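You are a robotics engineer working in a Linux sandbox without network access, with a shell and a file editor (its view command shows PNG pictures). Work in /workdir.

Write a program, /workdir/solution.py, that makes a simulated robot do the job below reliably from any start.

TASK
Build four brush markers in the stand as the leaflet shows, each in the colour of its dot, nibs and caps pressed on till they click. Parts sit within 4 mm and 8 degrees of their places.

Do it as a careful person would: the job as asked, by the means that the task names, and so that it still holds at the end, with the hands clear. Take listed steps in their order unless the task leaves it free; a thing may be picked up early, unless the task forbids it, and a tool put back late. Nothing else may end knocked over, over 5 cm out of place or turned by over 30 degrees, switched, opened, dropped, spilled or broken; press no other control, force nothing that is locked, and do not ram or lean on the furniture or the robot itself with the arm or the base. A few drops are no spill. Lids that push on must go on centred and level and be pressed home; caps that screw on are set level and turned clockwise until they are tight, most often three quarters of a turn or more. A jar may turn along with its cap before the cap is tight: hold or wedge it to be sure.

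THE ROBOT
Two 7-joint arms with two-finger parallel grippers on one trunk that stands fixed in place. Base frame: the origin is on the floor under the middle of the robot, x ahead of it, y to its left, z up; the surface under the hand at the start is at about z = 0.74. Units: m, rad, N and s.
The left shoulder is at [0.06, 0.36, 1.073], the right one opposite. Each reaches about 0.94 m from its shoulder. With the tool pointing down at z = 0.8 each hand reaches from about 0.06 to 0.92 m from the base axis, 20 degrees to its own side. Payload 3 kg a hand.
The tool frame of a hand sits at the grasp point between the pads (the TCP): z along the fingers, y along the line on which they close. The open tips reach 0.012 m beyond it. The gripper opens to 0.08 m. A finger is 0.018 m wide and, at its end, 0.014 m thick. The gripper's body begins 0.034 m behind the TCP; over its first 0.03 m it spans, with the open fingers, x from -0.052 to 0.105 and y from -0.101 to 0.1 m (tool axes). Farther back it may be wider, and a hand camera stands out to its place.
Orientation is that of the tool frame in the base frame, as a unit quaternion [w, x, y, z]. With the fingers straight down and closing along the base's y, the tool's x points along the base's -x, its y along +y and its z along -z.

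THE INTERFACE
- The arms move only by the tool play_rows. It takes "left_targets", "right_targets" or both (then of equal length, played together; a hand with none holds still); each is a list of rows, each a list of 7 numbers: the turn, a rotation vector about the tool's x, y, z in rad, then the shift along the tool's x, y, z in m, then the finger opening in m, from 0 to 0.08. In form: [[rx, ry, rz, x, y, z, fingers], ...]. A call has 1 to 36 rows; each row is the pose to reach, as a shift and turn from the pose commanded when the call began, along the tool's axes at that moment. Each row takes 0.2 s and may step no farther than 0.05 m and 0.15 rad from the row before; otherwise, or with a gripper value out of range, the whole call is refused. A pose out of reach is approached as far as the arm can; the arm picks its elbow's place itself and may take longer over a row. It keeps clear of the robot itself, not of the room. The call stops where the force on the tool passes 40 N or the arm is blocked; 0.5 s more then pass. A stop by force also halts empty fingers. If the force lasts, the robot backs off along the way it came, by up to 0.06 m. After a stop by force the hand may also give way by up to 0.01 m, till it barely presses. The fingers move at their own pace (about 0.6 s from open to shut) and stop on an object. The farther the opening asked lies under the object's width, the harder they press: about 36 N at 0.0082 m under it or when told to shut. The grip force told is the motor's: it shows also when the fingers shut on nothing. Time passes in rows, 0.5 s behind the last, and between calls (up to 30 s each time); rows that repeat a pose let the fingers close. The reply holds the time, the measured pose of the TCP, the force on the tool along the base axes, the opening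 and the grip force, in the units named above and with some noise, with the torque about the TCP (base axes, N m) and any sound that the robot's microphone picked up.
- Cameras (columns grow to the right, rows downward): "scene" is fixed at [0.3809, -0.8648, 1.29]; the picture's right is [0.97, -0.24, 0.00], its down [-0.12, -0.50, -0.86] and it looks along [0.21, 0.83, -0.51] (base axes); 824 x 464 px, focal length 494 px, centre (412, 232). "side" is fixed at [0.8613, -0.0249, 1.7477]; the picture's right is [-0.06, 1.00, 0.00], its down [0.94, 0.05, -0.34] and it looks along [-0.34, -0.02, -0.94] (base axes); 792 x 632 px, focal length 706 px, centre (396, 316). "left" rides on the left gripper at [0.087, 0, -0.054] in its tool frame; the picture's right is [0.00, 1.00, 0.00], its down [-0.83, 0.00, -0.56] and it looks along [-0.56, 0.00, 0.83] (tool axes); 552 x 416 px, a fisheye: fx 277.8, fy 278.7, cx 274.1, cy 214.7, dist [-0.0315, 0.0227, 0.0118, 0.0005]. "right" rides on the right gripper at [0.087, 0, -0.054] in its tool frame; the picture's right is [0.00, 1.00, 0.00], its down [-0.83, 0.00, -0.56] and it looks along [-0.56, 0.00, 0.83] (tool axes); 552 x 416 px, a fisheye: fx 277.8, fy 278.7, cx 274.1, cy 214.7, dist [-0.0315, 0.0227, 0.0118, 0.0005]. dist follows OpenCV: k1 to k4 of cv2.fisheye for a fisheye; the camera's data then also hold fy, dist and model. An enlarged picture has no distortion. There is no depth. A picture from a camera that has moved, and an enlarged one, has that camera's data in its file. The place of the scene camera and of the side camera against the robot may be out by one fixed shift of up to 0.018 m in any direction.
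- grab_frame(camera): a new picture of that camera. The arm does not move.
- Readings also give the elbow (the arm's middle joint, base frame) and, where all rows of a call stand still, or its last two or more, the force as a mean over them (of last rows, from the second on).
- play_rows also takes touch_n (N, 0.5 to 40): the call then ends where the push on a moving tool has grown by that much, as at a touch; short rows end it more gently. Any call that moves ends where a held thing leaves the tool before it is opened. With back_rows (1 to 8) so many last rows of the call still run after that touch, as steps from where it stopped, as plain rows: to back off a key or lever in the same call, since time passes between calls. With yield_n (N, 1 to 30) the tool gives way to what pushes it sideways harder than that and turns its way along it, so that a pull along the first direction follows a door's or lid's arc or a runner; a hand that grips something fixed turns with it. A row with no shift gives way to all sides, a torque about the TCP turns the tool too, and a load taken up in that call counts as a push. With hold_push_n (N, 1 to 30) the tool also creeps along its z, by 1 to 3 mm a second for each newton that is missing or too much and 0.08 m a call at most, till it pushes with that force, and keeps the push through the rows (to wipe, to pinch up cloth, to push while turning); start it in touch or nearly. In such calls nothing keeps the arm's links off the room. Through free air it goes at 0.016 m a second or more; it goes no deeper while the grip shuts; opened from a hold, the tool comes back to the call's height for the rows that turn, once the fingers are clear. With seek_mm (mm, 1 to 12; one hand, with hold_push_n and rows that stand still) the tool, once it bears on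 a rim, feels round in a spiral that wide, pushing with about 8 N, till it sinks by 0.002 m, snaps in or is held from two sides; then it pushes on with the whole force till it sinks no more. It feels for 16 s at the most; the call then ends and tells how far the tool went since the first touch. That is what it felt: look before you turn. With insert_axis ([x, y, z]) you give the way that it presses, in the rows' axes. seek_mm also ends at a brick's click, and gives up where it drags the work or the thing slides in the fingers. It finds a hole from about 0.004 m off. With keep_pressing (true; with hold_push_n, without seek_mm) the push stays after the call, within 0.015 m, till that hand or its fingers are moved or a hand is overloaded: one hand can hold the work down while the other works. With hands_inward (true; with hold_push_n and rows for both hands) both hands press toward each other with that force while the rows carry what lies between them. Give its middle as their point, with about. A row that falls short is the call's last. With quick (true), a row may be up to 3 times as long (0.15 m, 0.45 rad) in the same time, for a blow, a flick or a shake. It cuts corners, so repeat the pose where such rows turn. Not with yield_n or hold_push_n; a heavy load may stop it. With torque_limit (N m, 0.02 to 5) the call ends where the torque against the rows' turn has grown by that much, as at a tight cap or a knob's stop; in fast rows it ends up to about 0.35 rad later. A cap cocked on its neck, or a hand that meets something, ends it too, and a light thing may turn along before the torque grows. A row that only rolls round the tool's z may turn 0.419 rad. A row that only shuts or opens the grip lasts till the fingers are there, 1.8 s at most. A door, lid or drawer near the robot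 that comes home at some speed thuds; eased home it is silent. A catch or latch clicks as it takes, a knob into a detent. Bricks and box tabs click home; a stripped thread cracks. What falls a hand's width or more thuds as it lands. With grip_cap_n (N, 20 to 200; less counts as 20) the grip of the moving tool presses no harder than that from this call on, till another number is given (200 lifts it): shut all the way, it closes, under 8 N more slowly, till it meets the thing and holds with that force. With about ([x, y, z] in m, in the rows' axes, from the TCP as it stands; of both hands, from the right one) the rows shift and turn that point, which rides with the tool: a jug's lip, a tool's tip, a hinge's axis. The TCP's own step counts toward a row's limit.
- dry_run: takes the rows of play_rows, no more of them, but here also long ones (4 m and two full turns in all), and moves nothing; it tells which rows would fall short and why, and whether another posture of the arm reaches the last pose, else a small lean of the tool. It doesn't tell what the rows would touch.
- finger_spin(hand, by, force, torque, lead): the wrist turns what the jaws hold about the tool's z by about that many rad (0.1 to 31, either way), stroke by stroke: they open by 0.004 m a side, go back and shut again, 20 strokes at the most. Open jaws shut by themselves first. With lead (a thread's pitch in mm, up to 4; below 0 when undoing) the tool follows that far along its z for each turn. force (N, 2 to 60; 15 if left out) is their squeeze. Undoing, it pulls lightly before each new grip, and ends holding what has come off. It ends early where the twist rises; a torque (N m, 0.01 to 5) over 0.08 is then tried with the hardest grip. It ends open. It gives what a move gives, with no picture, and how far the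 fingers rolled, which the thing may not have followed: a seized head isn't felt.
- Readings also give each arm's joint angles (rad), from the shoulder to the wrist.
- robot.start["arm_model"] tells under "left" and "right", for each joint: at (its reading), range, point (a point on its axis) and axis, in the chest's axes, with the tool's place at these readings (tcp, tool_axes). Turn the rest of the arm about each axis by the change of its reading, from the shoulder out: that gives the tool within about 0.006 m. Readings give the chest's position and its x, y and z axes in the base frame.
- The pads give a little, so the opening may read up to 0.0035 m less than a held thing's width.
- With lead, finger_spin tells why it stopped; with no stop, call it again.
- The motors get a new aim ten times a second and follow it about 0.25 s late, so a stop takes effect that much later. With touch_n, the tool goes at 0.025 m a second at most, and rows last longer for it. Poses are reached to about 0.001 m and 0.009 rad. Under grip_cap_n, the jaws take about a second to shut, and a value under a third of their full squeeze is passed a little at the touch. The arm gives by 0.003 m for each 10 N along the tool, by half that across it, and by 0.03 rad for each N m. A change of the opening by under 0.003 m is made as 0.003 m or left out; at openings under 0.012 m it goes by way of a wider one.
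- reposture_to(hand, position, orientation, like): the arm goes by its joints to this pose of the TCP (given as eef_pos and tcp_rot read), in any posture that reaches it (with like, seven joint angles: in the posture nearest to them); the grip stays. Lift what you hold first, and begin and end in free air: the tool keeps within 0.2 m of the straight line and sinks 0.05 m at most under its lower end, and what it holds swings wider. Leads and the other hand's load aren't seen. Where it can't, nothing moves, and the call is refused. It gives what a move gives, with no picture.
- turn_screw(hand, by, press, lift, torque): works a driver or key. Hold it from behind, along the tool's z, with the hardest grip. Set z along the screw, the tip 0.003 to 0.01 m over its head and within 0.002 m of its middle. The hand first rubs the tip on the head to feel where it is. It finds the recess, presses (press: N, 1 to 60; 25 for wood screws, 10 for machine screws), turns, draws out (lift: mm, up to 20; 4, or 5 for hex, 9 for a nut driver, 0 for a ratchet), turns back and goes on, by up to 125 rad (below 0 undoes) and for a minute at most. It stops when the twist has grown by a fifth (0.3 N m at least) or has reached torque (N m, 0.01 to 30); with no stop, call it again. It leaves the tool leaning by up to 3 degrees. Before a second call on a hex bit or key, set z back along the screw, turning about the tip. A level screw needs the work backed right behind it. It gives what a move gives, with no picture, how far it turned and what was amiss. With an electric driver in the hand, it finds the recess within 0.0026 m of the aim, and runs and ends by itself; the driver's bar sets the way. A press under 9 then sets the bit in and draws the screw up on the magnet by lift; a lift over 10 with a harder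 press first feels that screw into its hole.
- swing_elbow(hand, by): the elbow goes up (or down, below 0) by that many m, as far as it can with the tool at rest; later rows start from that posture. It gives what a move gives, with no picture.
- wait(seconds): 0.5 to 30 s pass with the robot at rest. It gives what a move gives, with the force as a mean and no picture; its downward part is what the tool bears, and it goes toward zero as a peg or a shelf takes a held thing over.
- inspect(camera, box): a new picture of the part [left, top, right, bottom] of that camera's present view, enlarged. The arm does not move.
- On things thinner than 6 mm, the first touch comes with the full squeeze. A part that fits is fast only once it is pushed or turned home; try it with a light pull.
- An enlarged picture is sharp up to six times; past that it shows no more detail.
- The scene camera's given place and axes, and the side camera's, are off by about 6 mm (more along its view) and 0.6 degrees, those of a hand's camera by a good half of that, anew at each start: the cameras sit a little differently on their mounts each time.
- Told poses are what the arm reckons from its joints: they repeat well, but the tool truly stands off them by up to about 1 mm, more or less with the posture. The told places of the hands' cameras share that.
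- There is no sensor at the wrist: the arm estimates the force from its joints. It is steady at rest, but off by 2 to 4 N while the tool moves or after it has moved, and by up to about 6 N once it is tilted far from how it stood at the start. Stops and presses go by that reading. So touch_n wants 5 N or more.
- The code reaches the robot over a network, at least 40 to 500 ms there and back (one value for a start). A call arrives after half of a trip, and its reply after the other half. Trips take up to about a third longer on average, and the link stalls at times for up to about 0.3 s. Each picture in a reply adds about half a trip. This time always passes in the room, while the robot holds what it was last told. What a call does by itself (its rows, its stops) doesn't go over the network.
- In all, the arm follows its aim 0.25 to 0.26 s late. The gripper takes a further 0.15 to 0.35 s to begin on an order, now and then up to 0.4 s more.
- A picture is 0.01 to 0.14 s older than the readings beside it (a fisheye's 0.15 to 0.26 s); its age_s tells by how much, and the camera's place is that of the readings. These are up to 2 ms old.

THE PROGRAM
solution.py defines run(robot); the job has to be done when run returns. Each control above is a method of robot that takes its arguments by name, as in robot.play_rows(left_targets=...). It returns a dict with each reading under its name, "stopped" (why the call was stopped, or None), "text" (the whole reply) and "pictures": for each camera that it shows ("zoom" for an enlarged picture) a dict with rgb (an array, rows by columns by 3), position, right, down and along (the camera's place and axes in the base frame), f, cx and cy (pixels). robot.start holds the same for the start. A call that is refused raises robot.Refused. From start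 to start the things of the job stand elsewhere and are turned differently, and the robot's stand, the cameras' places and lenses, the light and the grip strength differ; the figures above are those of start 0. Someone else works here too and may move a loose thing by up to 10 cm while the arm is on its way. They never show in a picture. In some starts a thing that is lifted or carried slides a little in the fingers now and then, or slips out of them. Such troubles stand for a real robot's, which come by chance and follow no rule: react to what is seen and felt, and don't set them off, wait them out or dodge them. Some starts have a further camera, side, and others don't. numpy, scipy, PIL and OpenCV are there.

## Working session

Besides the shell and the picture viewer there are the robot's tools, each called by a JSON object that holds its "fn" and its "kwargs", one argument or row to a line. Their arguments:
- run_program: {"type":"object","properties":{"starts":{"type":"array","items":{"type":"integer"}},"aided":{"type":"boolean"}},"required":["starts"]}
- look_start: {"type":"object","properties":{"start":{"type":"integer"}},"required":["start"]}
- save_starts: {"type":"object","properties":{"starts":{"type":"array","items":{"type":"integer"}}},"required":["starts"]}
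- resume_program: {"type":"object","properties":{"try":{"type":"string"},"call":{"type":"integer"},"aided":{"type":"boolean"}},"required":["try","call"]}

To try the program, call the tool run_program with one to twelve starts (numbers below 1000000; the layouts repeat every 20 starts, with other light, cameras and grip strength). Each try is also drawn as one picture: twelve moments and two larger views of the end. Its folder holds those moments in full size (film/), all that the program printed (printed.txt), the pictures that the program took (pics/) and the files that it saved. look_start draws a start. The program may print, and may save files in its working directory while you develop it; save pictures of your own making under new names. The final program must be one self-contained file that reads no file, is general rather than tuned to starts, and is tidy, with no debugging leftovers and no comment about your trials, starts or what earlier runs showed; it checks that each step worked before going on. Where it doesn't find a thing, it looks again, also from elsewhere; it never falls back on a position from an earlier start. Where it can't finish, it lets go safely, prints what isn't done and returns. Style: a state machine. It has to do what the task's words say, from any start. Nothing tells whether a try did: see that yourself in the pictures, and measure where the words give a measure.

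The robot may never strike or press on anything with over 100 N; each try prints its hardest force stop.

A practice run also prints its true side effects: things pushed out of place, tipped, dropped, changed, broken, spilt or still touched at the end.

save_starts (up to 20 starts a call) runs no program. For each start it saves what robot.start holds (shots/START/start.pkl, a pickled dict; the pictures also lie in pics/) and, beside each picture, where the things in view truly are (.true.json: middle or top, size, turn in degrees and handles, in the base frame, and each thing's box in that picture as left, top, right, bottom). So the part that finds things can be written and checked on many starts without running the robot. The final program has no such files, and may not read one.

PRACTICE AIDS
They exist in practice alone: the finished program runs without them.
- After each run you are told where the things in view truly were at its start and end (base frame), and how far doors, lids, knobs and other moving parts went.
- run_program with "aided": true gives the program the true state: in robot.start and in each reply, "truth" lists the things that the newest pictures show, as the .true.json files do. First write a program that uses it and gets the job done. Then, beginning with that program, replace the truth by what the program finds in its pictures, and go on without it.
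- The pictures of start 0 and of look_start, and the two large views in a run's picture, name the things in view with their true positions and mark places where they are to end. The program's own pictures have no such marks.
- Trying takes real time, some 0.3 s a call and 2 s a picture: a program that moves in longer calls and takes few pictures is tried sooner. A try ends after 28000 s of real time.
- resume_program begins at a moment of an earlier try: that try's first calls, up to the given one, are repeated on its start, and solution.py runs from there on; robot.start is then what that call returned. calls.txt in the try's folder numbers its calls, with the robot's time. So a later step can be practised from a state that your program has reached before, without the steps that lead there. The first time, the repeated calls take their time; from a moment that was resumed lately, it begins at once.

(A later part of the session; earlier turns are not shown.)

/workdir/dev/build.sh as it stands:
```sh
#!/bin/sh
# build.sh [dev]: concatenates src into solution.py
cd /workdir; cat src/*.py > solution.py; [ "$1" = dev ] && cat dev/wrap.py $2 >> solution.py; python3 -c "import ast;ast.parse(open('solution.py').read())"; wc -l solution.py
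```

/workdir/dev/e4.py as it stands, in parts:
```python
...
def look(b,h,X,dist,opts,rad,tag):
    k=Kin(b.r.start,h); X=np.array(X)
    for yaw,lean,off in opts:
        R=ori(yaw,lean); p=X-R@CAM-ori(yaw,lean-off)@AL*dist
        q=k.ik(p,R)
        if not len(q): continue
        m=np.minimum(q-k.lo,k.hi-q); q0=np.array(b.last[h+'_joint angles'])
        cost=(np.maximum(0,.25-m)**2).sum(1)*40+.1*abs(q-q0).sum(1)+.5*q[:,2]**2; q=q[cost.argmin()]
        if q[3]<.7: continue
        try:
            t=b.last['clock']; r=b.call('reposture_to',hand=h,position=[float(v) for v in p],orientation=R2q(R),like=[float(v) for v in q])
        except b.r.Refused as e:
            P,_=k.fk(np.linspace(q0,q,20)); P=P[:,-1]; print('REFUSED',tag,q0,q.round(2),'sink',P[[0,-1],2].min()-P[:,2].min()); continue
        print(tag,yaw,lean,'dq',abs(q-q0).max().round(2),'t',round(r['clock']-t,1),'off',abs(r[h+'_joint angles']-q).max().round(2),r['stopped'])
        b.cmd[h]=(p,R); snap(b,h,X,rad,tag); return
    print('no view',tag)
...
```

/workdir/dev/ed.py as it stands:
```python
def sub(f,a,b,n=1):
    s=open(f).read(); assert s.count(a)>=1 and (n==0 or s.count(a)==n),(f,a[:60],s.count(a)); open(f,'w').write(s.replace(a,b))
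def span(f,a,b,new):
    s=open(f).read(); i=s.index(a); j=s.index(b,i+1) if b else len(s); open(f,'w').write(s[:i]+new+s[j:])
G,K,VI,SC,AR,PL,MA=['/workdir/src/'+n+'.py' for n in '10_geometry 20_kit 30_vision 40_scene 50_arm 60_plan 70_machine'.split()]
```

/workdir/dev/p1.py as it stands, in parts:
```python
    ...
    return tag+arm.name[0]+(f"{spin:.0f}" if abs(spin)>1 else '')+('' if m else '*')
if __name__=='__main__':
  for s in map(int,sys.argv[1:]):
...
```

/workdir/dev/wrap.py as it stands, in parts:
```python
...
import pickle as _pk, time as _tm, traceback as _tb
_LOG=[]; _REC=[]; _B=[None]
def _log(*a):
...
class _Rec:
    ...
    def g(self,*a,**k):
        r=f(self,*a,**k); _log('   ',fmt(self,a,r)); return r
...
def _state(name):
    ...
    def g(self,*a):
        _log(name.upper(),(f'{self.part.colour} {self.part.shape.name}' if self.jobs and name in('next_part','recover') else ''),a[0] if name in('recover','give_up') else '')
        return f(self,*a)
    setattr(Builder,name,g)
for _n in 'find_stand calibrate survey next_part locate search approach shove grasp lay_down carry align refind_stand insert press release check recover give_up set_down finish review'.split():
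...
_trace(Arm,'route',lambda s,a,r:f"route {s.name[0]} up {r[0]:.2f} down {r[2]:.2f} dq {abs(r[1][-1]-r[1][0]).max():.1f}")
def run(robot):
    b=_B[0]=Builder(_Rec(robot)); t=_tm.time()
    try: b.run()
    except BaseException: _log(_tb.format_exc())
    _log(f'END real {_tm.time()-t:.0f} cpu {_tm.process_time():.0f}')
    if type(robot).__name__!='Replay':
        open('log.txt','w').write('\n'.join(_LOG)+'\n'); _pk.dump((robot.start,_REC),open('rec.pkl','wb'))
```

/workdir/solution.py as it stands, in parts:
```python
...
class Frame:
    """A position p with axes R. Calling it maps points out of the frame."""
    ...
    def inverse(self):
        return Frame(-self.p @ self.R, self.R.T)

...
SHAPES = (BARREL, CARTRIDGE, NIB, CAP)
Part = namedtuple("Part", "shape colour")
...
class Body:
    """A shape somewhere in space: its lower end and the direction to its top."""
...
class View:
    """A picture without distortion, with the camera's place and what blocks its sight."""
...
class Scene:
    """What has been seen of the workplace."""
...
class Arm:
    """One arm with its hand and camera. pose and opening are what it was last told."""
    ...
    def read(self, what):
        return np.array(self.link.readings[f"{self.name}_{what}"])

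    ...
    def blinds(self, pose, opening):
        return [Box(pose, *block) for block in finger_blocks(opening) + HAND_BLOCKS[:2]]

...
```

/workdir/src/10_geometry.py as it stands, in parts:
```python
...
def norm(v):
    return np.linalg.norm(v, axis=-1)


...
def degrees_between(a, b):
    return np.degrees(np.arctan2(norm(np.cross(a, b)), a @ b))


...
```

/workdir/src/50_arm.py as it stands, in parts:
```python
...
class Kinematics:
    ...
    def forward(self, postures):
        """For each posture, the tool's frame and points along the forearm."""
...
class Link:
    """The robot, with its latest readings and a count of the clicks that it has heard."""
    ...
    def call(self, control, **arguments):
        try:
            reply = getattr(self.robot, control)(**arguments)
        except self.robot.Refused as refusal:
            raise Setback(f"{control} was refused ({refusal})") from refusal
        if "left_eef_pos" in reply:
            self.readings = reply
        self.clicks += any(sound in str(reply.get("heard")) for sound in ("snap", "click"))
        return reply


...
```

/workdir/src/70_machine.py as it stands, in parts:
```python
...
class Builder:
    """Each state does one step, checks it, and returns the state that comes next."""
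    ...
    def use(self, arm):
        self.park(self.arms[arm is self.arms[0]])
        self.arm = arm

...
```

View /workdir/runs/009_start11/film.png

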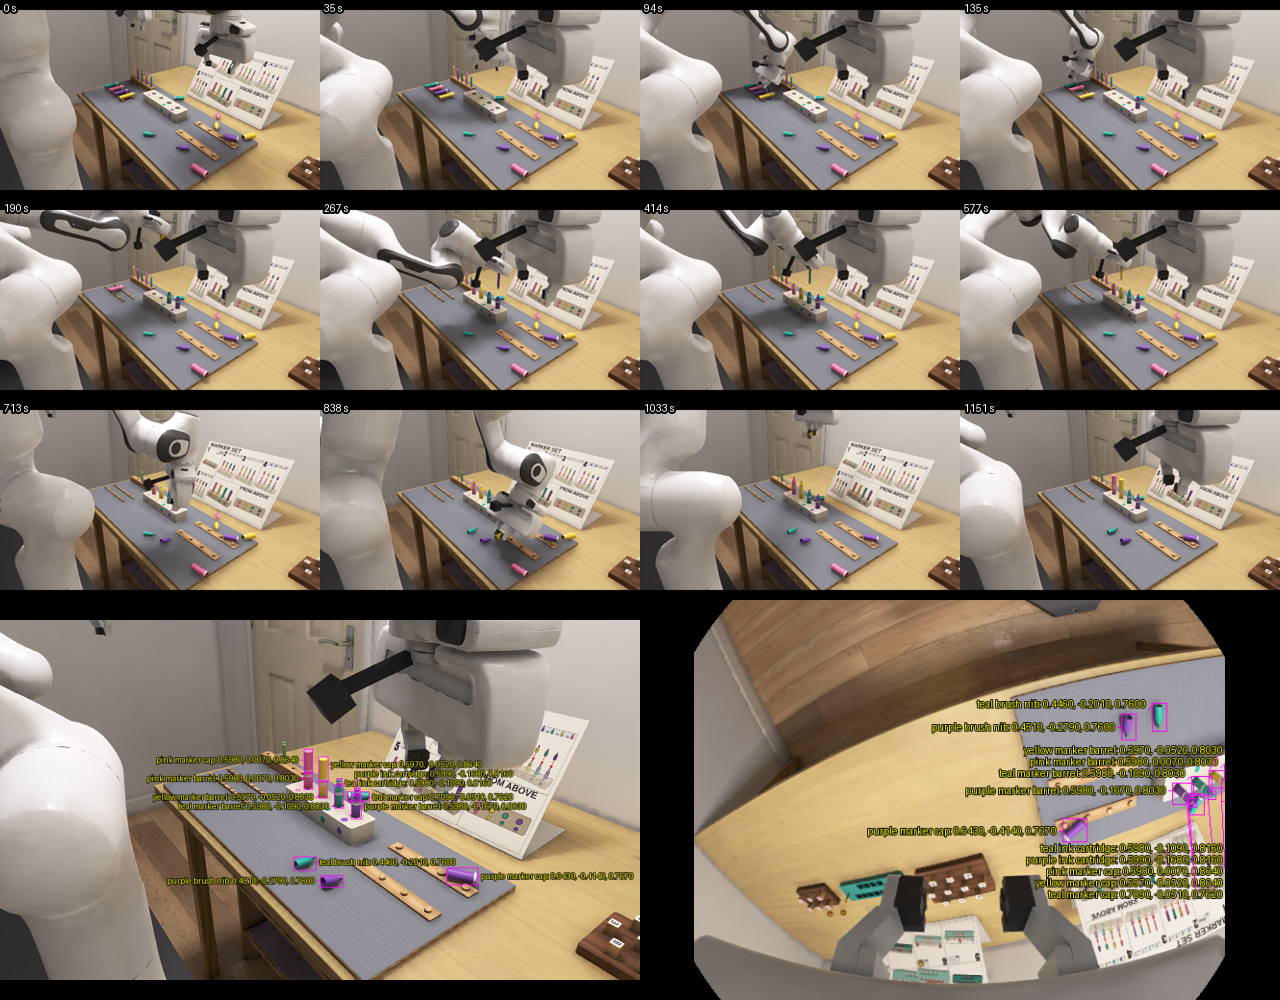

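```bash
cd /workdir; grep -v -e "route" -e "on_seat False" runs/009_start11/log.txt | awk '$1>240' | cut -c1-150 | sed -n 1,175p
```

```text
 240.5 #130 CHECK  
 240.5 #131     on_seat True 0.95 [0.9, 0.4, -0.2]
 240.5 #131 NEXT_PART purple cartridge 
 240.5 #131 LOCATE  
 244.2 #134     l saw pi.car54 ye.car88 pu.car76 vs truth [0.5, -0.0, -0.4] 0deg
 244.2 #134 APPROACH  
 253.3 #140     l saw ye.car90 pu.car92 vs truth [1.1, -0.2, -0.1] 0deg
 253.3 #140 GRASP  
 257.8 #141     sink short 0.0 F [-1.5, 2.3, -1.0]
 261.6 #143     left got tilt 50.0 st 78.0 bite 12.0 y 0.0 open 0.0091 q [1.5, 1.1, -1.2, 2.2, 2.5, 0.4, -1.4]
 261.6 #143 CARRY  
 266.9 #145 ALIGN  
 267.8 #147     held 0.76 tilt 50.2 st 78.3 bite 13.5 y 0.2 vs truth [-0.0, 0.1, -0.1] 0deg
 267.8 #147     seat 0.6 None held-seat None
 267.8 #147 REFIND_STAND  
 275.1 #152     stand 0.29 None
 277.8 #154     stand 0.25 None
 281.4 #156     stand 0.24 None
 281.4 #156 RECOVER purple cartridge its seat wasn't where it had been seen
 281.4 #156 CARRY  
 285.8 #157 ALIGN  
 286.7 #159     held 0.75 tilt 50.4 st 78.3 bite 13.4 y 0.2 vs truth [-0.2, 0.2, -0.0] 0deg
 286.7 #159     seat 0.6 None held-seat None
 286.7 #159 REFIND_STAND  
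 291.5 #161     stand 0.25 None
 294.1 #163     stand 0.19 None
 297.6 #165     stand 0.21 None
 297.6 #165 RECOVER purple cartridge its seat wasn't where it had been seen
 297.6 #165 CARRY  
 302.1 #166 ALIGN  
 303.0 #168     held 0.76 tilt 50.6 st 78.3 bite 13.2 y 0.3 vs truth [-0.1, -0.0, -0.2] 1deg
 303.0 #168     seat 0.58 None held-seat None
 303.0 #168 REFIND_STAND  
 307.8 #170     stand 0.24 None
 310.5 #172     stand 0.22 None
 314.1 #174     stand 0.21 None
 314.1 #174 RECOVER purple cartridge its seat wasn't where it had been seen
 314.1 #174 CARRY  
 318.5 #175 ALIGN  
 319.4 #177     held 0.79 tilt 50.7 st 78.2 bite 13.2 y 0.2 vs truth [0.0, -0.1, -0.0] 0deg
 319.4 #177     seat 0.6 [0.5, -0.1, -1.1] held-seat [-0.1, 0.1, 41.1]
 323.1 #179     held 0.76 tilt 51.3 st 78.1 bite 13.2 y 0.3 vs truth [-0.1, -0.0, -0.2] 1deg
 323.1 #179     seat 0.74 [0.7, -0.3, -0.7] held-seat [-0.9, 0.3, 4.6]
 326.2 #180 INSERT  
 331.3 #181     sink short 0.0 F [-1.7, 2.4, -1.1]
 331.3 #181 RELEASE  
 334.6 #183 CHECK  
 334.6 #184     on_seat True 0.67 [-0.0, -0.2, -0.1]
 334.6 #184 NEXT_PART teal cartridge 
 334.6 #184 LOCATE  
 337.6 #186     l saw pu.car75 pu.car75 pu.car76 pu.car78 pu.car75 pi.car90 te.car76 vs truth [0.3, -0.2, -0.7] 0deg
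 337.6 #186 APPROACH  
 343.6 #190     l saw pi.car97 te.car86 vs truth [0.8, -0.5, -0.5] 0deg
 343.6 #190 GRASP  
 347.8 #191     sink short 0.0 F [-0.4, 1.2, 0.9]
 351.5 #193     left got tilt 36.0 st 78.0 bite 12.0 y 0.0 open 0.0099 q [1.1, 0.6, -0.7, 2.2, -0.1, -0.1, 0.7]
 351.5 #193 CARRY  
 355.0 #195 ALIGN  
 356.7 #197     held 0.84 tilt 36.3 st 77.9 bite 12.8 y 0.2 vs truth [0.0, -0.2, -0.1] 0deg
 356.7 #197     seat 0.57 None held-seat None
 356.7 #197 REFIND_STAND  
 359.8 #199     stand 0.27 None
 362.4 #201     stand 0.25 None
 366.0 #203     stand 0.21 None
 366.0 #203 RECOVER teal cartridge its seat wasn't where it had been seen
 366.0 #203 CARRY  
 370.2 #204 ALIGN  
 371.1 #206     held 0.83 tilt 36.4 st 77.9 bite 12.7 y 0.2 vs truth [-0.2, -0.4, 0.3] 0deg
 371.1 #206     seat 0.56 None held-seat None
 371.1 #206 REFIND_STAND  
 374.4 #208     stand 0.26 None
 377.0 #210     stand 0.19 None
 380.6 #212     stand 0.22 None
 380.6 #212 RECOVER teal cartridge its seat wasn't where it had been seen
 380.6 #212 CARRY  
 384.7 #213 ALIGN  
 385.6 #215     held 0.82 tilt 36.5 st 77.9 bite 12.6 y 0.2 vs truth [0.5, -0.0, 0.1] 0deg
 385.6 #215     seat 0.54 None held-seat None
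 385.6 #215 REFIND_STAND  
 388.9 #217     stand 0.32 None
 391.4 #219     stand 0.25 None
 395.1 #221     stand 0.19 None
 395.1 #221 RECOVER teal cartridge its seat wasn't where it had been seen
 395.1 #221 CARRY  
 399.2 #222 ALIGN  
 400.1 #224     held 0.84 tilt 36.6 st 77.9 bite 12.5 y 0.2 vs truth [0.1, -0.2, -0.0] -1deg
 400.1 #224     seat 0.54 None held-seat None
 400.1 #224 REFIND_STAND  
 403.6 #226     stand 0.22 None
 406.2 #228     stand 0.24 None
 409.8 #230     stand 0.24 None
 409.8 #230 RECOVER teal cartridge its seat wasn't where it had been seen
 409.8 #230 CARRY  
 413.9 #231 ALIGN  
 414.8 #233     held 0.83 tilt 36.6 st 77.8 bite 12.4 y 0.2 vs truth [0.1, -0.0, 0.0] 0deg
 414.8 #233     seat 0.53 None held-seat None
 414.8 #233 REFIND_STAND  
 418.0 #235     stand 0.23 None
 420.7 #237     stand 0.2 None
 424.4 #239     stand 0.25 None
 424.4 #239 RECOVER teal cartridge its seat wasn't where it had been seen
 424.4 #239 CARRY  
 428.4 #240 ALIGN  
 429.4 #242     held 0.82 tilt 36.7 st 77.8 bite 12.3 y 0.2 vs truth [-0.2, -0.2, -0.4] -1deg
 429.4 #242     seat 0.54 None held-seat None
 429.4 #242 REFIND_STAND  
 432.7 #244     stand 0.26 None
 435.3 #246     stand 0.21 None
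 438.9 #248     stand 0.21 None
 438.9 #248 RECOVER teal cartridge its seat wasn't where it had been seen
 438.9 #248 CARRY  
 443.0 #249 ALIGN  
 444.0 #251     held 0.83 tilt 36.7 st 77.8 bite 12.3 y 0.2 vs truth [0.6, 0.1, 0.0] 0deg
 444.0 #251     seat 0.54 None held-seat None
 444.0 #251 REFIND_STAND  
 447.2 #253     stand 0.2 None
 449.8 #255     stand 0.17 None
 453.4 #257     stand 0.18 None
 453.4 #257 RECOVER teal cartridge its seat wasn't where it had been seen
 453.4 #257 CARRY  
 457.5 #258 ALIGN  
 458.4 #260     held 0.83 tilt 36.7 st 77.8 bite 12.3 y 0.2 vs truth [-0.3, 0.2, -0.5] -1deg
 458.4 #260     seat 0.56 None held-seat None
 458.4 #260 REFIND_STAND  
 461.6 #262     stand 0.26 None
 464.3 #264     stand 0.24 None
 467.9 #266     stand 0.22 None
 467.9 #266 RECOVER teal cartridge its seat wasn't where it had been seen
 467.9 #266 CARRY  
 471.9 #267 ALIGN  
 472.9 #269     held 0.83 tilt 36.8 st 77.8 bite 12.1 y 0.2 vs truth [-0.1, 0.5, 0.2] -1deg
 472.9 #269     seat 0.54 None held-seat None
 472.9 #269 REFIND_STAND  
 476.1 #271     stand 0.29 None
 478.7 #273     stand 0.23 None
 482.3 #275     stand 0.25 None
 482.3 #275 RECOVER teal cartridge its seat wasn't where it had been seen
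 482.3 #275 CARRY  
 486.5 #276 ALIGN  
 487.5 #278     held 0.82 tilt 36.8 st 77.8 bite 12.1 y 0.2 vs truth [0.7, -0.1, -0.0] 0deg
 487.5 #278     seat 0.54 None held-seat None
 487.5 #278 REFIND_STAND  
 490.7 #280     stand 0.23 None
 493.3 #282     stand 0.19 None
 496.9 #284     stand 0.21 None
 496.9 #284 RECOVER teal cartridge its seat wasn't where it had been seen
 496.9 #284 LAY_DOWN  
 504.4 #286     sink short 0.0 F [-1.8, 1.9, -1.4]
 507.8 #288 LOCATE  
 511.6 #290     l saw te.car94 vs truth [-0.7, 0.6, -0.2] 0deg
 511.6 #290 APPROACH  
 518.8 #294     l saw te.car94 vs truth [0.4, 0.6, -0.2] 0deg
 518.8 #294 GRASP  
 523.1 #295     sink short 0.0 F [-0.5, 1.9, -0.1]
 527.0 #297     left got tilt 50.0 st 78.0 bite 3.5 y 0.0 open 0.0087 q [0.7, 0.4, 0.1, 2.4, -1.8, 0.6, -0.6]
 527.0 #297 CARRY  
 535.5 #299 ALIGN  
 536.5 #301     held 0.82 tilt 50.0 st 78.0 bite 3.9 y 0.4 vs truth [0.1, 0.3, -0.6] 0deg
 536.5 #301     seat 0.62 [0.9, -0.0, -0.8] held-seat [-0.4, 0.5, 41.3]
 539.1 #303     held 0.8 tilt 50.2 st 77.8 bite 4.2 y 0.3 vs truth [-0.3, 0.4, -0.4] 0deg
 539.1 #303     seat 0.76 [1.2, -0.1, -0.8] held-seat [-1.5, 0.4, 3.5]
 542.0 #304 INSERT  
 547.4 #305     sink short 0.0 F [-0.8, 2.9, -0.9]
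 547.4 #305 RELEASE  
 550.9 #307 CHECK  
 550.9 #308     on_seat True 0.76 [0.0, -0.0, -0.1]
 550.9 #308 NEXT_PART yellow cartridge 
 550.9 #308 LOCATE  
 555.6 #311     l saw te.car80 ye.car88 vs truth [0.5, -0.1, -0.4] 0deg
 555.6 #311 APPROACH  
 564.9 #317     l saw ye.car95 vs truth [0.7, -0.3, -0.1] 0deg
 564.9 #317 GRASP  
 569.1 #318     sink short 0.0 F [-1.3, 1.9, -1.7]
 573.0 #320     left got tilt 50.0 st 78.0 bite 12.0 y 0.0 open 0.0091 q [-1.2, 1.1, 1.2, 2.3, -2.5, 0.8, 1.7]
 573.0 #320 CARRY  
```

```bash
cd /workdir; cat > /tmp/e.py <<'E'
exec(open('dev/ed.py').read())
W='dev/wrap.py'
sub(W,"""        return f(self,*a)
    setattr(Builder,name,g)""","""        _ST[0]=name
        return f(self,*a)
    setattr(Builder,name,g)""")
sub(W,"_LOG=[]; _REC=[]; _B=[None]","_LOG=[]; _REC=[]; _B=[None]; _ST=['']")
sub(W,"def run(robot):","""_ph=Arm.photograph
def _photo(self,*a):
    v=_ph(self,*a); b=_B[0]; s=b.scene; F=lambda f:f and (f.p,f.R); B=lambda x:x and (x.shape.name,x.foot,x.axis); P=lambda p:(p.shape.name,p.colour)
    _REC[-1][2]['ctx']=dict(arm=self.name,corr=F(self.correction),mount=F(self.mount),opening=float(self.read('opening')),stand=F(s.stand),leaflet=F(s.leaflet),dots=s.dots,
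        loose={P(p):B(x) for p,x in s.loose.items()},mounted=[P(p) for p in s.mounted],spare=list(s.spare_slots),held=B(b.held),part=P(b.part) if b.jobs else None,state=_ST[0])
    return v
Arm.photograph=_photo
def run(robot):""")
sub(W,"""    if type(robot).__name__!='Replay':
        open('log.txt','w').write('\\n'.join(_LOG)+'\\n'); _pk.dump((robot.start,_REC),open('rec.pkl','wb'))""",
"""    open('log.txt','w').write('\\n'.join(_LOG)+'\\n'); _pk.dump((robot.start,_REC),open('rec.pkl','wb'))""")
E
python3 /tmp/e.py; dev/build.sh dev
cat >> dev/lib.py <<'E'
@lru_cache(4)
def REC(run): return pickle.load(open(glob.glob(f'/workdir/runs/{run}')[0]+'/rec.pkl','rb'))
SH={s.name:s for s in SHAPES}
def ctx(run,n):
    """n = call number as in log (#n is the picture just taken)"""
    c,a,r=REC(run)[1][n-1]; assert c=='inspect',c
    x=r['ctx']; p=r['pictures']['zoom']; F=lambda f:f and Frame(*f); B=lambda b:b and Body(SH[b[0]],b[1],b[2]); P=lambda p:p and Part(SH[p[0]],p[1])
    v=View({**p,'rgb':cv2.imdecode(p['rgb'],1)},F(x['corr'])); v.tool=v.told*F(x['mount']).inverse(); v.blinds=Arm.blinds(None,v.tool,x['opening'])
    s=Scene(); s.stand=F(x['stand']); s.leaflet=F(x['leaflet']); s.dots=x['dots']; s.loose={P(k):B(b) for k,b in x['loose'].items()}; s.mounted={P(k) for k in x['mounted']}; s.spare_slots=x['spare']
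    v.truth={t['name']:t for t in r.get('truth') or []}; v.state=x['state']; v.arm=x['arm']
    return v,s,P(x['part']),B(x['held'])
def photos(run,state=None): return [i+1 for i,(c,a,r) in enumerate(REC(run)[1]) if c=='inspect' and not isinstance(r,str) and (state is None or r['ctx']['state'] in state)]
E
cat > dev/replay.py <<'E'
import sys,pickle,os,cv2
run=os.path.abspath(sys.argv[1]); g={}; exec(compile(open('solution.py').read(),'solution.py','exec'),g)
st,rec=pickle.load(open(run+'/rec.pkl','rb'))
class Replay:
    class Refused(Exception): pass
    def __init__(s): s.start=st; s.i=0
    def __getattr__(s,n):
        def f(**k):
            c,a,r=rec[s.i]; s.i+=1; assert c==n,(s.i,c,n)
            if isinstance(r,str): raise s.Refused(r)
            r=dict(r)
            if 'pictures' in r: r['pictures']={c:{**p,'rgb':cv2.imdecode(p['rgb'],1)} for c,p in r['pictures'].items()}
            return r
        return f
os.makedirs(run+'r',exist_ok=True); os.chdir(run+'r'); g['run'](Replay())
E
time python3 dev/replay.py runs/009_start11; tail -3 runs/009_start11r/log.txt runs/009_start11/log.txt; du -sh runs/009_start11/*
```

```text
1687 solution.py
The pink marker is built.
The yellow marker is built.
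Not done: the teal marker lacks its nib, cap.
Not done: the purple marker lacks its nib, cap.
Trouble: the purple nib: things lay differently when the hand got there.
Trouble: the teal nib: things lay differently when the hand got there.
16K	runs/009_start11/calls.txt
3.2M	runs/009_start11/film
1.6M	runs/009_start11/film.png
40K	runs/009_start11/log.txt
75M	runs/009_start11/pics
4.0K	runs/009_start11/printed.txt
78M	runs/009_start11/rec.pkl
76K	runs/009_start11/solution.py
real	2m1.050s
user	1m59.154s
sys	0m1.592s
tail: option used in invalid context -- 3
```

```bash
cd /workdir; df -h . | tail -1; tail -n 2 runs/009_start11r/log.txt; tail -n 2 runs/009_start11/log.txt; grep -v -e "route" -e "on_seat False" -e "sink short 0.0" runs/009_start11/log.txt | awk '$1>573' | cut -c1-130 | sed -n 1,150p | awk '{$1=""; printf "%s%s", ($3 ~ /^(NEXT_PART|RECOVER|LOCATE)/ ? "\n" : " |"), $0}' | cut -c1-900
```

```text
/dev/vda        252G  2.0G   80G   3% /
1142.9 #662     route r up 0.06 down 0.00 dq 2.1
1151.4 #666 END real 120 cpu 121
1142.9 #662     route r up 0.06 down 0.00 dq 2.1
1151.4 #666 END real 1531 cpu 122
 | #322 ALIGN | #324 held 0.76 tilt 50.1 st 78.4 bite 12.7 y 0.2 vs truth [0.7, -0.0, 0.0] 0deg | #324 seat 0.62 [0.4, 0.2, -1.1] held-seat [-0.2, -0.4, 41.1] | #326 held 0.72 tilt 50.4 st 78.3 bite 13.1 y 0.2 vs truth [-0.5, 0.3, -0.0] 0deg | #326 seat 0.74 [0.6, -0.0, -0.8] held-seat [-1.1, 0.3, 3.9] | #327 INSERT | #328 RELEASE | #330 CHECK | #331 on_seat True 0.74 [-0.3, -0.0, -0.1]
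 #331 NEXT_PART pink cartridge
 #331 LOCATE | #334 l saw ye.car76 ye.car73 pi.car88 vs truth [1.0, 0.1, 0.2] 0deg | #334 APPROACH | #340 l saw pi.car97 vs truth [0.9, -0.3, -0.1] 0deg | #340 GRASP | #343 left got tilt 50.0 st 78.0 bite 12.0 y 0.0 open 0.0091 q [-0.9, 1.1, 1.3, 2.2, -2.4, 1.0, 1.8] | #343 CARRY | #345 ALIGN | #347 held 0.88 tilt 50.2 st 78.3 bite 13.3 y 0.2 vs truth [-0.4, 0.3, -0.1] 0deg | #347 seat 0.78 [0.7, 0.7, -1.1] held-seat [-1.9, -0.7, 41.1] | #349 held 0.8 tilt 50.2 st 78.3 bite 13.7 y 0.2 vs truth [-0.1, 0.0, 0.1] 0deg | #349 seat 0.89 [0.6, 0.7, -0.7] held-seat [-0.5, 0.2, 3.8] | #350 INSERT | #351 RELEASE | #353 CHECK | #354 on_seat True 0.73 [0.0, 0.1, 0.2]
 #354 NEXT_PART purple nib
 #354 LOCATE | #360 r saw pi.car88 pi.car79 pu.nib93 vs truth [-0.9, 0.3, -0.5] 0deg | #360 APPROACH | #364 r saw pu.nib85 vs truth [-0.4, 0.6, -0.5] 0deg | #364 GRASP | #367 right got tilt 50.0 st 20.0 bite 7.2 y 0.0 open 0.0163 q [-0.1, 0.2, 0.2, 2.6, -2.0, 0.6, -0.4] | #367 CARRY
 #368 RECOVER purple nib reposture_to was refused (it found no way there; nothing moved) | #368 CARRY
 #369 RECOVER purple nib reposture_to was refused (it found no way there; nothing moved) | #369 CARRY
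 #370 RECOVER purple nib reposture_to was refused (it found no way there; nothing moved) | #370 CARRY
 #371 RECOVER purple nib reposture_to was refused (it found no way there; nothing moved) | #371 CARRY
 #372 RECOVER purple nib reposture_to was refused (it found no way there; nothing moved) | #372 CARRY
 #373 RECOVER purple nib reposture_to was refused (it found no way there; nothing moved) | #373 CARRY
 #374 RECOVER purple nib reposture_to was refused (it found no way there; nothing moved) | #374 CARRY
 #375 RECOVER purple nib reposture_to was refused (it found no way there; nothing moved) | #375 CARRY
 #376 RECOVER purple nib reposture_to was refused (it found no way there; nothing moved) | #376 CARRY
 #377 RECOVER purple nib reposture_to was refused (it found no way there; nothing moved) | #377 LAY_DOWN
 #381 LOCATE | #383 r saw te.nib95 pu.nib86 vs truth [-0.4, 0.9, -0.5] 0deg | #383 APPROACH | #387 r saw pu.nib87 vs truth [-0.2, 0.9, -0.5] 0deg | #387 GRASP | #390 right got tilt 50.0 st 20.0 bite 7.2 y 0.0 open 0.0163 q [-0.1, 0.4, 0.2, 2.2, 0.0, 1.2, 0.2] | #390 CARRY
 #393 RECOVER purple nib reposture_to was refused (it found no way there; nothing moved) | #393 LAY_DOWN
 #397 LOCATE | #399 r saw te.nib92 pu.nib89 vs truth [-0.7, 0.4, -0.5] -6deg | #399 APPROACH | #403 r saw pu.nib91 vs truth [0.1, 0.3, -0.7] -0deg
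 #403 RECOVER purple nib things lay differently when the hand got there | #403 GIVE_UP things lay differently when the hand got there
 #403 NEXT_PART teal nib
 #403 LOCATE | #405 r saw te.nib91 pu.nib90 vs truth [-0.6, 0.6, -0.5] 0deg | #405 APPROACH | #408 r saw te.nib89 vs truth [-1.0, 0.8, -0.5] 0deg | #408 GRASP | #411 right got tilt 50.0 st 20.0 bite 5.5 y 0.0 open 0.016 q [0.3, 0.3, -0.1, 2.5, 0.8, 1.0, 0.4] | #411 CARRY
 #413 RECOVER teal nib reposture_to was refused (it found no way there; nothing moved) | #413 CARRY
 #414 RECOVER teal nib reposture_to was refused (it found no way there; nothing moved) | #414 CARRY
 #415 RECOVER teal nib reposture_to was refused (it found no way there; nothing moved) | #415 CARRY
 #416 RECOVER teal nib reposture_to was refused (it found no way there; nothing moved) | #416 CARRY
 #417 RECOVER teal nib reposture_to was refused (it found no way there; nothing moved) | #417 CARRY
 #418 RECOVER teal nib reposture_to was refused (it found no way there; nothing moved) | #418 CARRY
 #419 RECOVER teal nib reposture_to was refused (it found no way there; nothing moved) | #419 CARRY
 #420 RECOVER teal nib reposture_to was refused (it found no way there; nothing moved) | #420 CARRY
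 #421 RECOVER teal nib reposture_to was refused (it found no way there; nothing moved) | #421 CARRY
 #422 RECOVER teal nib reposture_to was refused (it found no way there; nothing moved) | #422 LAY_DOWN
 #426 LOCATE | #428 r saw te.nib90 pu.nib88 vs truth [-0.2, 0.5, 0.5] 0deg | #428 APPROACH | #432 r saw te.nib91 vs truth [-0.5, 0.6, 0.5] 0deg | #432 GRASP | #435 right got tilt 50.0 st 20.0 bite 7.2 y 0.0 open 0.0163 q [-0.2, 0.5, 0.5, 2.2, -0.0, 1.2, 0.3] | #435 CARRY | #439 ALIGN | #441 held 0.86 tilt 50.1 st 20.4 bite 6.3 y 0.3 vs truth [0.1, 1.5, -0.0] 0deg | #441 seat 0.75 [0.5, 0.8, -0.8] held-seat [-0.0, -0.4, 40.3] | #443 held 0.8 tilt 49.6 st 19.4 bite 4.3 y 0.3 vs truth [1.9, 1.6, 1.4] 1deg | #443 seat 0.73 [0.5, 0.7, -0.3] held-seat [2.0, -0.1, 5.2] | #445 held 0.81 tilt 49.4 st 19.4 bite 4.3 y 0.3 vs truth [1.6, 1.5, 1.0] 0deg | #445 seat 0.73 [0.2, 0.6, -0.6] held-seat [1.0, -0.3, 4.1] | #446 INSERT | #447 play_rows stopped: stopped in row 6 (right hand): the force on the tool changed by as much as was asked; the hear | #448 sink short 11.0 F [0.9, -0.5, -1.0]
 #449 RECOVER teal nib it didn't go in | #449 LAY_DOWN
 #454 LOCATE | #456 r saw te.nib82 te.nib84 te.nib98 pu.nib91 vs truth [-0.9, 0.5, 1.4] -27deg | #456 APPROACH | #460 r saw te.nib94 vs truth [-0.4, 0.6, 0.5] 0deg
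 #460 RECOVER teal nib things lay differently when the hand got there | #460 GIVE_UP things lay differently when the hand got there
 #460 NEXT_PART yellow nib
 #460 LOCATE | #462 r saw pi.nib70 ye.nib96 pu.cap46 vs truth [0.1, 0.3, -0.5] 0deg | #462 APPROACH | #465 r saw ye.nib94 vs truth [-0.4, 0.6, -0.5] 0deg | #465 GRASP | #468 right got tilt 50.0 st 20.0 bite 7.2 y 0.0 open 0.016 q [-0.1, 0.6, 0.2, 2.1, 1.6, 0.3, 0.8] | #468 CARRY
 #469 RECOVER yellow nib reposture_to was refused (it found no way there; nothing moved) | #469 CARRY
 #470 RECOVER yellow nib reposture_to was refused (it found no way there; nothing moved) | #470 CARRY
 #471 RECOVER yellow nib reposture_to was refused (it found no way there; nothing moved) | #471 CARRY
 #472 RECOVER yellow nib reposture_to was refused (it found no way there; nothing moved) | #472 CARRY
 #473 RECOVER yellow nib reposture_to was refused (it found no way there; nothing moved) | #473 CARRY
 #474 RECOVER yellow nib reposture_to was refused (it found no way there; nothing moved) | #474 CARRY
 #475 RECOVER yellow nib reposture_to was refused (it found no way there; nothing moved) | #475 CARRY
 #476 RECOVER yellow nib reposture_to was refused (it found no way there; nothing moved) | #476 CARRY
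 #477 RECOVER yellow nib reposture_to was refused (it found no way there; nothing moved) | #477 CARRY
 #478 RECOVER yellow nib reposture_to was refused (it found no way there; nothing moved) | #478 LAY_DOWN
```

```bash
cd /workdir; cat > dev/r1.py <<'E'
exec(open('dev/lib.py').read())
class FR:
    class Refused(Exception): pass
    def __init__(s,st): s.start=st
def reposts(run):
    st,rec=REC(run); link=Link(FR(st)); arms={n:Arm(link,n) for n in('left','right')}; last=st; prev=None
    for i,(c,a,r) in enumerate(rec):
        if c=='reposture_to':
            h=a['hand']; q0=np.array(last[h+'_joint angles']); q1=np.array(a['like']); ok=not isinstance(r,str)
            if prev is None or not np.allclose(prev,np.r_[q0,q1],atol=.01):
                yield i+1,arms[h],q0,q1,(np.array(r[h+'_joint angles']) if ok else None),(r['clock']-last['clock'] if ok else 0)
            prev=np.r_[q0,q1]
        if not isinstance(r,str) and 'left_eef_pos' in r: last=r
if __name__=='__main__':
  for run in sys.argv[1:]:
    rows=[]
    for i,arm,q0,q1,q,dt in reposts(run):
        P=[p for p,_ in arm.kinematics.forward(np.linspace(q0,q1,30))]; tr=np.array([p.p for p in P])
        sag=tr[[0,-1],2].min()-tr[:,2].min(); dev=norm(tr-np.linspace(tr[0],tr[-1],30)).max()
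        tilt=np.array([degrees_between(p.R[:,2],-Z) for p in P])
        off=0 if q is None else abs(q-q1).max()
        if q is None or off>.1 or abs(q1-q0).max()>1.9:
            print(i,arm.name[0],'REF' if q is None else f'ok{off:.2f}',q0.round(1),q1.round(1),f'sag {sag:.3f} dev {dev:.3f} z {tr[0,2]:.2f} {tr[-1,2]:.2f} tilt {tilt[0]:.0f} {tilt.max():.0f} {tilt[-1]:.0f}')
E
python3 dev/r1.py 009_start11r; grep -h "reposture" runs/009_start11/calls.txt | sed -n 1,3p
```

```text
44 r ok0.12 [-0.3  0.7  0.1  1.1 -0.1  1.5 -0.1] [-1.4  0.   1.1  2.2 -0.1  1.2 -0.1] sag 0.000 dev 0.054 z 1.00 1.00 tilt 14 14 14
145 l ok0.03 [ 1.6  0.9 -1.2  2.2  2.3  0.3 -1.4] [ 1.9  1.2 -1.2  1.7  0.8  0.4  0.6] sag 0.000 dev 0.044 z 0.93 0.96 tilt 50 50 50
157 l ok0.01 [ 1.   0.3 -0.3  1.7  0.1  1.1 -0.5] [ 1.4  0.7 -0.7  1.7 -0.7  0.4  1.6] sag 0.000 dev 0.045 z 1.05 0.96 tilt 2 50 50
166 l ok0.01 [ 0.7  0.3 -0.1  1.7  0.   1.1 -0.4] [ 1.4  0.7 -0.7  1.7 -0.7  0.4  1.6] sag 0.000 dev 0.048 z 1.05 0.96 tilt 2 50 50
175 l ok0.00 [ 0.7  0.3 -0.1  1.7  0.   1.1 -0.4] [ 1.5  0.7 -0.7  1.7 -0.7  0.4  1.6] sag 0.000 dev 0.050 z 1.05 0.96 tilt 2 51 51
285 l ok0.00 [ 0.8  0.3 -0.1  1.7  0.   1.1 -0.4] [ 0.8  0.4  0.1  2.4 -2.   0.8 -0.4] sag 0.000 dev 0.053 z 1.05 0.80 tilt 2 54 53
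289 l ok0.04 [ 0.8  0.4  0.1  2.4 -1.9  0.8 -0.4] [0.7 0.2 0.  2.2 0.1 0.8 0.8] sag 0.000 dev 0.038 z 0.81 0.91 tilt 53 53 6
292 l ok0.01 [0.6 0.2 0.1 2.2 0.1 0.8 0.9] [ 0.7  0.4  0.1  2.4 -1.8  0.6 -0.6] sag 0.000 dev 0.030 z 0.91 0.81 tilt 6 40 40
298 l ok0.02 [ 0.7  0.4  0.1  2.4 -1.8  0.6 -0.6] [ 1.6  0.5 -0.9  1.9 -0.7  0.3  1.5] sag 0.000 dev 0.060 z 0.81 1.02 tilt 40 50 50
362 r ok0.01 [-0.2 -0.   0.2  2.5  0.   0.7  0. ] [-0.1  0.2  0.2  2.6 -2.   0.6 -0.4] sag 0.000 dev 0.029 z 0.91 0.81 tilt 6 40 40
368 r REF [-0.1  0.2  0.2  2.6 -2.   0.6 -0.4] [ 1.2  0.4 -0.9  2.2 -2.5  0.1 -3.4] sag 0.000 dev 0.031 z 0.81 0.92 tilt 40 50 50
378 r ok0.02 [-0.1  0.2  0.2  2.6 -2.   0.6 -0.4] [-0.1  0.4  0.3  2.2  0.   1.2  0.2] sag 0.006 dev 0.071 z 0.81 0.81 tilt 40 41 40
393 r REF [ 0.8  0.4 -0.6  2.2 -1.2  0.5 -1.6] [ 1.8  0.5 -1.6  2.1 -2.4 -0.2 -3.4] sag 0.000 dev 0.047 z 0.90 1.04 tilt 47 55 50
413 r REF [ 0.3  0.1 -0.2  2.5  0.7  1.   0.5] [ 1.7  0.5 -1.   2.1  2.  -0.2 -1.2] sag 0.005 dev 0.088 z 0.87 1.01 tilt 40 50 50
414 r REF [ 0.3  0.1 -0.2  2.5  0.7  1.   0.5] [ 1.5  0.3 -0.9  2.1  2.  -0.4 -1.4] sag 0.000 dev 0.098 z 0.87 1.04 tilt 40 50 50
469 r REF [-0.1  0.6  0.2  2.1  1.6  0.3  0.8] [ 1.4  0.5 -0.7  1.9  2.1 -0.4 -1.4] sag 0.000 dev 0.056 z 0.81 1.01 tilt 40 50 50
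524 r REF [ 0.7  0.8 -0.6  1.8  1.8  0.7  1.2] [ 1.3  0.6 -0.6  1.7  2.4 -0.5 -1.6] sag 0.000 dev 0.064 z 0.83 1.01 tilt 40 51 50
647 r ok0.05 [ 0.7  0.3 -0.8  2.7 -1.4  0.5 -0.5] [ 2.   1.  -1.4  2.1  1.1  0.3  0. ] sag 0.000 dev 0.129 z 0.81 1.04 tilt 40 50 50
1 2.5 s reposture_to
2 5.3 s reposture_to
4 7.1 s reposture_to
```

```bash
cd /workdir; cat > dev/x1.py <<'E'

def run(robot):
    b=_B[0]=Builder(_Rec(robot)); arm=b.arms[0]; b.use(arm); K=arm.kinematics; out=[]
    def go(q,like=True):
        p=K.forward(np.array([q]))[0][0]; k=dict(like=list(map(float,q))) if like else {}
        try:
            r=b.link.call('reposture_to',hand='right',position=p.p.tolist(),orientation=np.roll(Rotation.from_matrix(p.R).as_quat(),1).tolist(),**k)
            return f"ok {abs(arm.read('joint angles')-q).max():.2f}"
        except Setback as e: return 'REF'
    pairs=[([-0.1,0.2,0.2,2.6,-2.,0.6,-0.4],[1.2,0.4,-0.9,2.2,-2.5,0.1,-3.4]),([0.3,0.1,-0.2,2.5,0.7,1.,0.5],[1.7,0.5,-1.,2.1,2.,-0.2,-1.2]),([0.7,0.8,-0.6,1.8,1.8,0.7,1.2],[1.3,0.6,-0.6,1.7,2.4,-0.5,-1.6])]
    for q0,q1 in pairs:
        q0=np.array(q0); q1=np.array(q1); q0[:4]=q1[:4]=[0,0,0,1.7]
        out.append(f'pair {q0} {q1} '+go(q0)); r=go(q1); out.append('direct '+r)
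        if r=='REF':
            for q in np.linspace(q0,q1,9)[1:]: out.append(f'  {q.round(2)[4:]} '+go(q))
    go(np.array([0,0,0,1.7,0,1,0]))
    for q5 in (0,1,1.6,2.1,2.6,-1,-1.6,-2.1,-2.6):
        go(np.array([0,0,0,1.7,q5,.6,-1.3]))
        out.append(f'q5 {q5}: '+' | '.join(f'{q6} '+go(np.array([0,0,0,1.7,q5,q6,-1.3])) for q6 in(.3,.1,-.1,-.3,-.5)))
    go(np.array([0,0,0,1.7,-1,1,-1]));go(np.array([0,0,0,1.7,0,1,0]))
    out.append('q7 '+' | '.join(f'{q7} '+go(np.array([0,0,0,1.7,0,1,q7])) for q7 in(-2.8,-3.1,-3.3,-3.45,-3.58,0,1.6,1.8,1.9,2.0)))
    open('log.txt','w').write('\n'.join(out)+'\n')
E
dev/build.sh dev dev/x1.py
```

```text
1709 solution.py
```

{"fn": "run_program", "kwargs": {
  "starts": [11],
  "aided": true
}}

```text
start 11: the program ran to its end; ended at 142 s after 74 calls; force stops 0; side effects: none; picture: runs/010_start11/film.png
truly, at the start (base frame, m): pink marker barrel middle [0.506, 0.218, 0.77], turned 90.0 degrees; pink ink cartridge middle [0.65, 0.149, 0.8], turned 90.0 degrees; yellow marker barrel middle [0.506, 0.108, 0.77], turned 90.0 degrees; yellow ink cartridge middle [0.65, 0.281, 0.8], turned 90.0 degrees; teal marker barrel middle [0.506, 0.273, 0.77], turned 90.0 degrees; teal ink cartridge middle [0.65, 0.105, 0.8], turned 90.0 degrees; purple marker barrel middle [0.506, 0.163, 0.77], turned 90.0 degrees; purple ink cartridge middle [0.65, 0.237, 0.8], turned 90.0 degrees; pink brush nib middle [0.745, -0.269, 0.748], turned -49.0 degrees; pink marker cap middle [0.438, -0.459, 0.762], turned 7.0 degrees; yellow brush nib middle [0.665, -0.329, 0.76], turned -47.0 degrees; yellow marker cap middle [0.711, -0.444, 0.762], turned -103.0 degrees; teal brush nib middle [0.423, -0.214, 0.76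], turned 40.0 degrees; teal marker cap middle [0.709, -0.051, 0.762], turned -121.0 degrees; purple brush nib middle [0.468, -0.345, 0.761], turned -130.0 degrees; purple marker cap middle [0.643, -0.414, 0.767], turned 31.0 degrees
truly, at the end (base frame, m): pink marker barrel middle [0.506, 0.218, 0.77], turned 90.0 degrees; pink ink cartridge middle [0.65, 0.149, 0.8], turned 90.0 degrees; yellow marker barrel middle [0.506, 0.108, 0.77], turned 90.0 degrees; yellow ink cartridge middle [0.65, 0.281, 0.8], turned 90.0 degrees; teal marker barrel middle [0.506, 0.273, 0.77], turned 90.0 degrees; teal ink cartridge middle [0.65, 0.105, 0.8], turned 90.0 degrees; purple marker barrel middle [0.506, 0.163, 0.77], turned 90.0 degrees; purple ink cartridge middle [0.65, 0.237, 0.8], turned 90.0 degrees; pink brush nib middle [0.745, -0.269, 0.748], turned -49.0 degrees; pink marker cap middle [0.438, -0.459, 0.762], turned 7.0 degrees; yellow brush nib middle [0.665, -0.329, 0.76], turned -47.0 degrees; yellow marker cap middle [0.711, -0.444, 0.762], turned -103.0 degrees; teal brush nib middle [0.423, -0.214, 0.76], turned 40.0 degrees; teal marker cap middle [0.709, -0.051, 0.762], turned -121.0 degrees; purple brush nib middle [0.468, -0.345, 0.761], turned -130.0 degrees; purple marker cap middle [0.643, -0.414, 0.767], turned 31.0 degrees
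```

```bash
cd /workdir; cat $(ls -d runs/*_start11 | tail -1)/log.txt
```

```text
pair [ 0.   0.   0.   1.7 -2.   0.6 -0.4] [ 0.   0.   0.   1.7 -2.5  0.1 -3.4] ok 0.03
direct ok 0.02
pair [0.  0.  0.  1.7 0.7 1.  0.5] [ 0.   0.   0.   1.7  2.  -0.2 -1.2] ok 0.02
direct ok 0.06
pair [0.  0.  0.  1.7 1.8 0.7 1.2] [ 0.   0.   0.   1.7  2.4 -0.5 -1.6] ok 0.01
direct ok 0.03
q5 0: 0.3 ok 0.02 | 0.1 ok 0.02 | -0.1 ok 0.03 | -0.3 ok 0.02 | -0.5 ok 0.02
q5 1: 0.3 ok 0.02 | 0.1 ok 0.02 | -0.1 ok 0.02 | -0.3 ok 0.02 | -0.5 ok 0.02
q5 1.6: 0.3 ok 0.02 | 0.1 ok 0.02 | -0.1 ok 0.04 | -0.3 ok 0.02 | -0.5 ok 0.02
q5 2.1: 0.3 ok 0.02 | 0.1 ok 0.02 | -0.1 ok 0.02 | -0.3 ok 0.03 | -0.5 ok 0.02
q5 2.6: 0.3 ok 0.02 | 0.1 ok 0.02 | -0.1 ok 0.03 | -0.3 ok 0.02 | -0.5 ok 0.02
q5 -1: 0.3 ok 0.02 | 0.1 ok 0.02 | -0.1 ok 0.02 | -0.3 ok 0.03 | -0.5 ok 0.02
q5 -1.6: 0.3 ok 0.02 | 0.1 ok 0.01 | -0.1 ok 0.02 | -0.3 ok 0.05 | -0.5 ok 0.01
q5 -2.1: 0.3 ok 0.01 | 0.1 ok 0.02 | -0.1 ok 0.02 | -0.3 ok 0.03 | -0.5 ok 0.01
q5 -2.6: 0.3 ok 0.01 | 0.1 ok 0.01 | -0.1 ok 0.06 | -0.3 ok 0.02 | -0.5 ok 0.02
q7 -2.8 ok 0.01 | -3.1 ok 0.01 | -3.3 ok 0.01 | -3.45 ok 0.01 | -3.58 ok 0.01 | 0 ok 0.01 | 1.6 ok 0.01 | 1.8 ok 0.01 | 1.9 ok 0.01 | 2.0 ok 0.01
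```

```bash
cd /workdir; python3 - <<'E'
import sys; sys.argv=['x']; __name__='x'
exec(open('dev/r1.py').read())
P=[(q0.round(3).tolist(),q1.round(3).tolist()) for i,a,q0,q1,q,dt in reposts('009_start11r') if q is None]
s=open('dev/x1.py').read(); s=s[:s.index('    pairs=')]+f'    pairs={P}\n'+'''    for q0,q1 in pairs:
        q0=np.array(q0); q1=np.array(q1); go(np.r_[0,0,0,1.7,arm.read('joint angles')[4:]]);go(np.r_[0,0,0,1.7,0,.6,0]);go(np.r_[0,0,0,1.7,q0[4:]])
        out.append(f'pair {q0} {q1} '+go(q0)); r=go(q1); out.append('direct '+r)
        if r=='REF':
            out.append(' '.join(go(q) for q in np.linspace(q0,q1,9)[1:]))
    open('log.txt','w').write('\\n'.join(out)+'\\n'); print(' '*3000)
'''
open('dev/x2.py','w').write(s)
E
dev/build.sh dev dev/x2.py
```

```text
1703 solution.py
```

{"fn": "run_program", "kwargs": {
  "starts": [11],
  "aided": true
}}

```text
start 11: the program ran to its end; ended at 101 s after 31 calls; force stops 0; side effects: none; picture: runs/011_start11/film.png
truly, at the start (base frame, m): pink marker barrel middle [0.506, 0.218, 0.77], turned 90.0 degrees; pink ink cartridge middle [0.65, 0.149, 0.8], turned 90.0 degrees; yellow marker barrel middle [0.506, 0.108, 0.77], turned 90.0 degrees; yellow ink cartridge middle [0.65, 0.281, 0.8], turned 90.0 degrees; teal marker barrel middle [0.506, 0.273, 0.77], turned 90.0 degrees; teal ink cartridge middle [0.65, 0.105, 0.8], turned 90.0 degrees; purple marker barrel middle [0.506, 0.163, 0.77], turned 90.0 degrees; purple ink cartridge middle [0.65, 0.237, 0.8], turned 90.0 degrees; pink brush nib middle [0.745, -0.269, 0.748], turned -49.0 degrees; pink marker cap middle [0.438, -0.459, 0.762], turned 7.0 degrees; yellow brush nib middle [0.665, -0.329, 0.76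], turned -47.0 degrees; yellow marker cap middle [0.711, -0.444, 0.762], turned -103.0 degrees; teal brush nib middle [0.423, -0.214, 0.76], turned 40.0 degrees; teal marker cap middle [0.709, -0.051, 0.762], turned -121.0 degrees; purple brush nib middle [0.468, -0.345, 0.761], turned -130.0 degrees; purple marker cap middle [0.643, -0.414, 0.767], turned 31.0 degrees
truly, at the end (base frame, m): pink marker barrel middle [0.506, 0.218, 0.77], turned 90.0 degrees; pink ink cartridge middle [0.65, 0.149, 0.8], turned 90.0 degrees; yellow marker barrel middle [0.506, 0.108, 0.77], turned 90.0 degrees; yellow ink cartridge middle [0.65, 0.281, 0.8], turned 90.0 degrees; teal marker barrel middle [0.506, 0.273, 0.77], turned 90.0 degrees; teal ink cartridge middle [0.65, 0.105, 0.8], turned 90.0 degrees; purple marker barrel middle [0.506, 0.163, 0.77], turned 90.0 degrees; purple ink cartridge middle [0.65, 0.237, 0.8], turned 90.0 degrees; pink brush nib middle [0.745, -0.269, 0.748], turned -49.0 degrees; pink marker cap middle [0.438, -0.459, 0.762], turned 7.0 degrees; yellow brush nib middle [0.665, -0.329, 0.76], turned -47.0 degrees; yellow marker cap middle [0.711, -0.444, 0.762], turned -103.0 degrees; teal brush nib middle [0.423, -0.214, 0.76], turned 40.0 degrees; teal marker cap middle [0.709, -0.051, 0.762], turned -121.0 degrees; purple brush nib middle [0.468, -0.345, 0.761], turned -130.0 degrees; purple marker cap middle [0.643, -0.414, 0.767], turned 31.0 degrees
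```

```bash
cd /workdir; cat $(ls -d runs/*_start11 | tail -1)/log.txt
```

```text
pair [-0.099  0.218  0.192  2.649 -2.018  0.571 -0.424] [ 1.222  0.352 -0.895  2.221 -2.469  0.139 -3.369] ok 0.06
direct ok 0.01
pair [ 0.789  0.405 -0.606  2.182 -1.22   0.52  -1.593] [ 1.774  0.454 -1.565  2.121 -2.424 -0.211 -3.369] ok 0.04
direct ok 0.16
pair [ 0.332  0.14  -0.159  2.503  0.726  1.042  0.487] [ 1.653  0.474 -0.984  2.142  1.953 -0.246 -1.183] ok 0.04
direct ok 0.05
pair [ 0.332  0.14  -0.159  2.503  0.726  1.042  0.487] [ 1.53   0.348 -0.854  2.078  2.04  -0.363 -1.382] ok 0.04
direct ok 0.09
pair [-0.148  0.567  0.209  2.07   1.644  0.342  0.841] [ 1.422  0.493 -0.686  1.924  2.132 -0.401 -1.382] ok 0.01
direct ok 0.07
pair [ 0.672  0.798 -0.62   1.829  1.789  0.667  1.208] [ 1.345  0.601 -0.584  1.68   2.35  -0.505 -1.58 ] ok 0.06
direct ok 0.12
```

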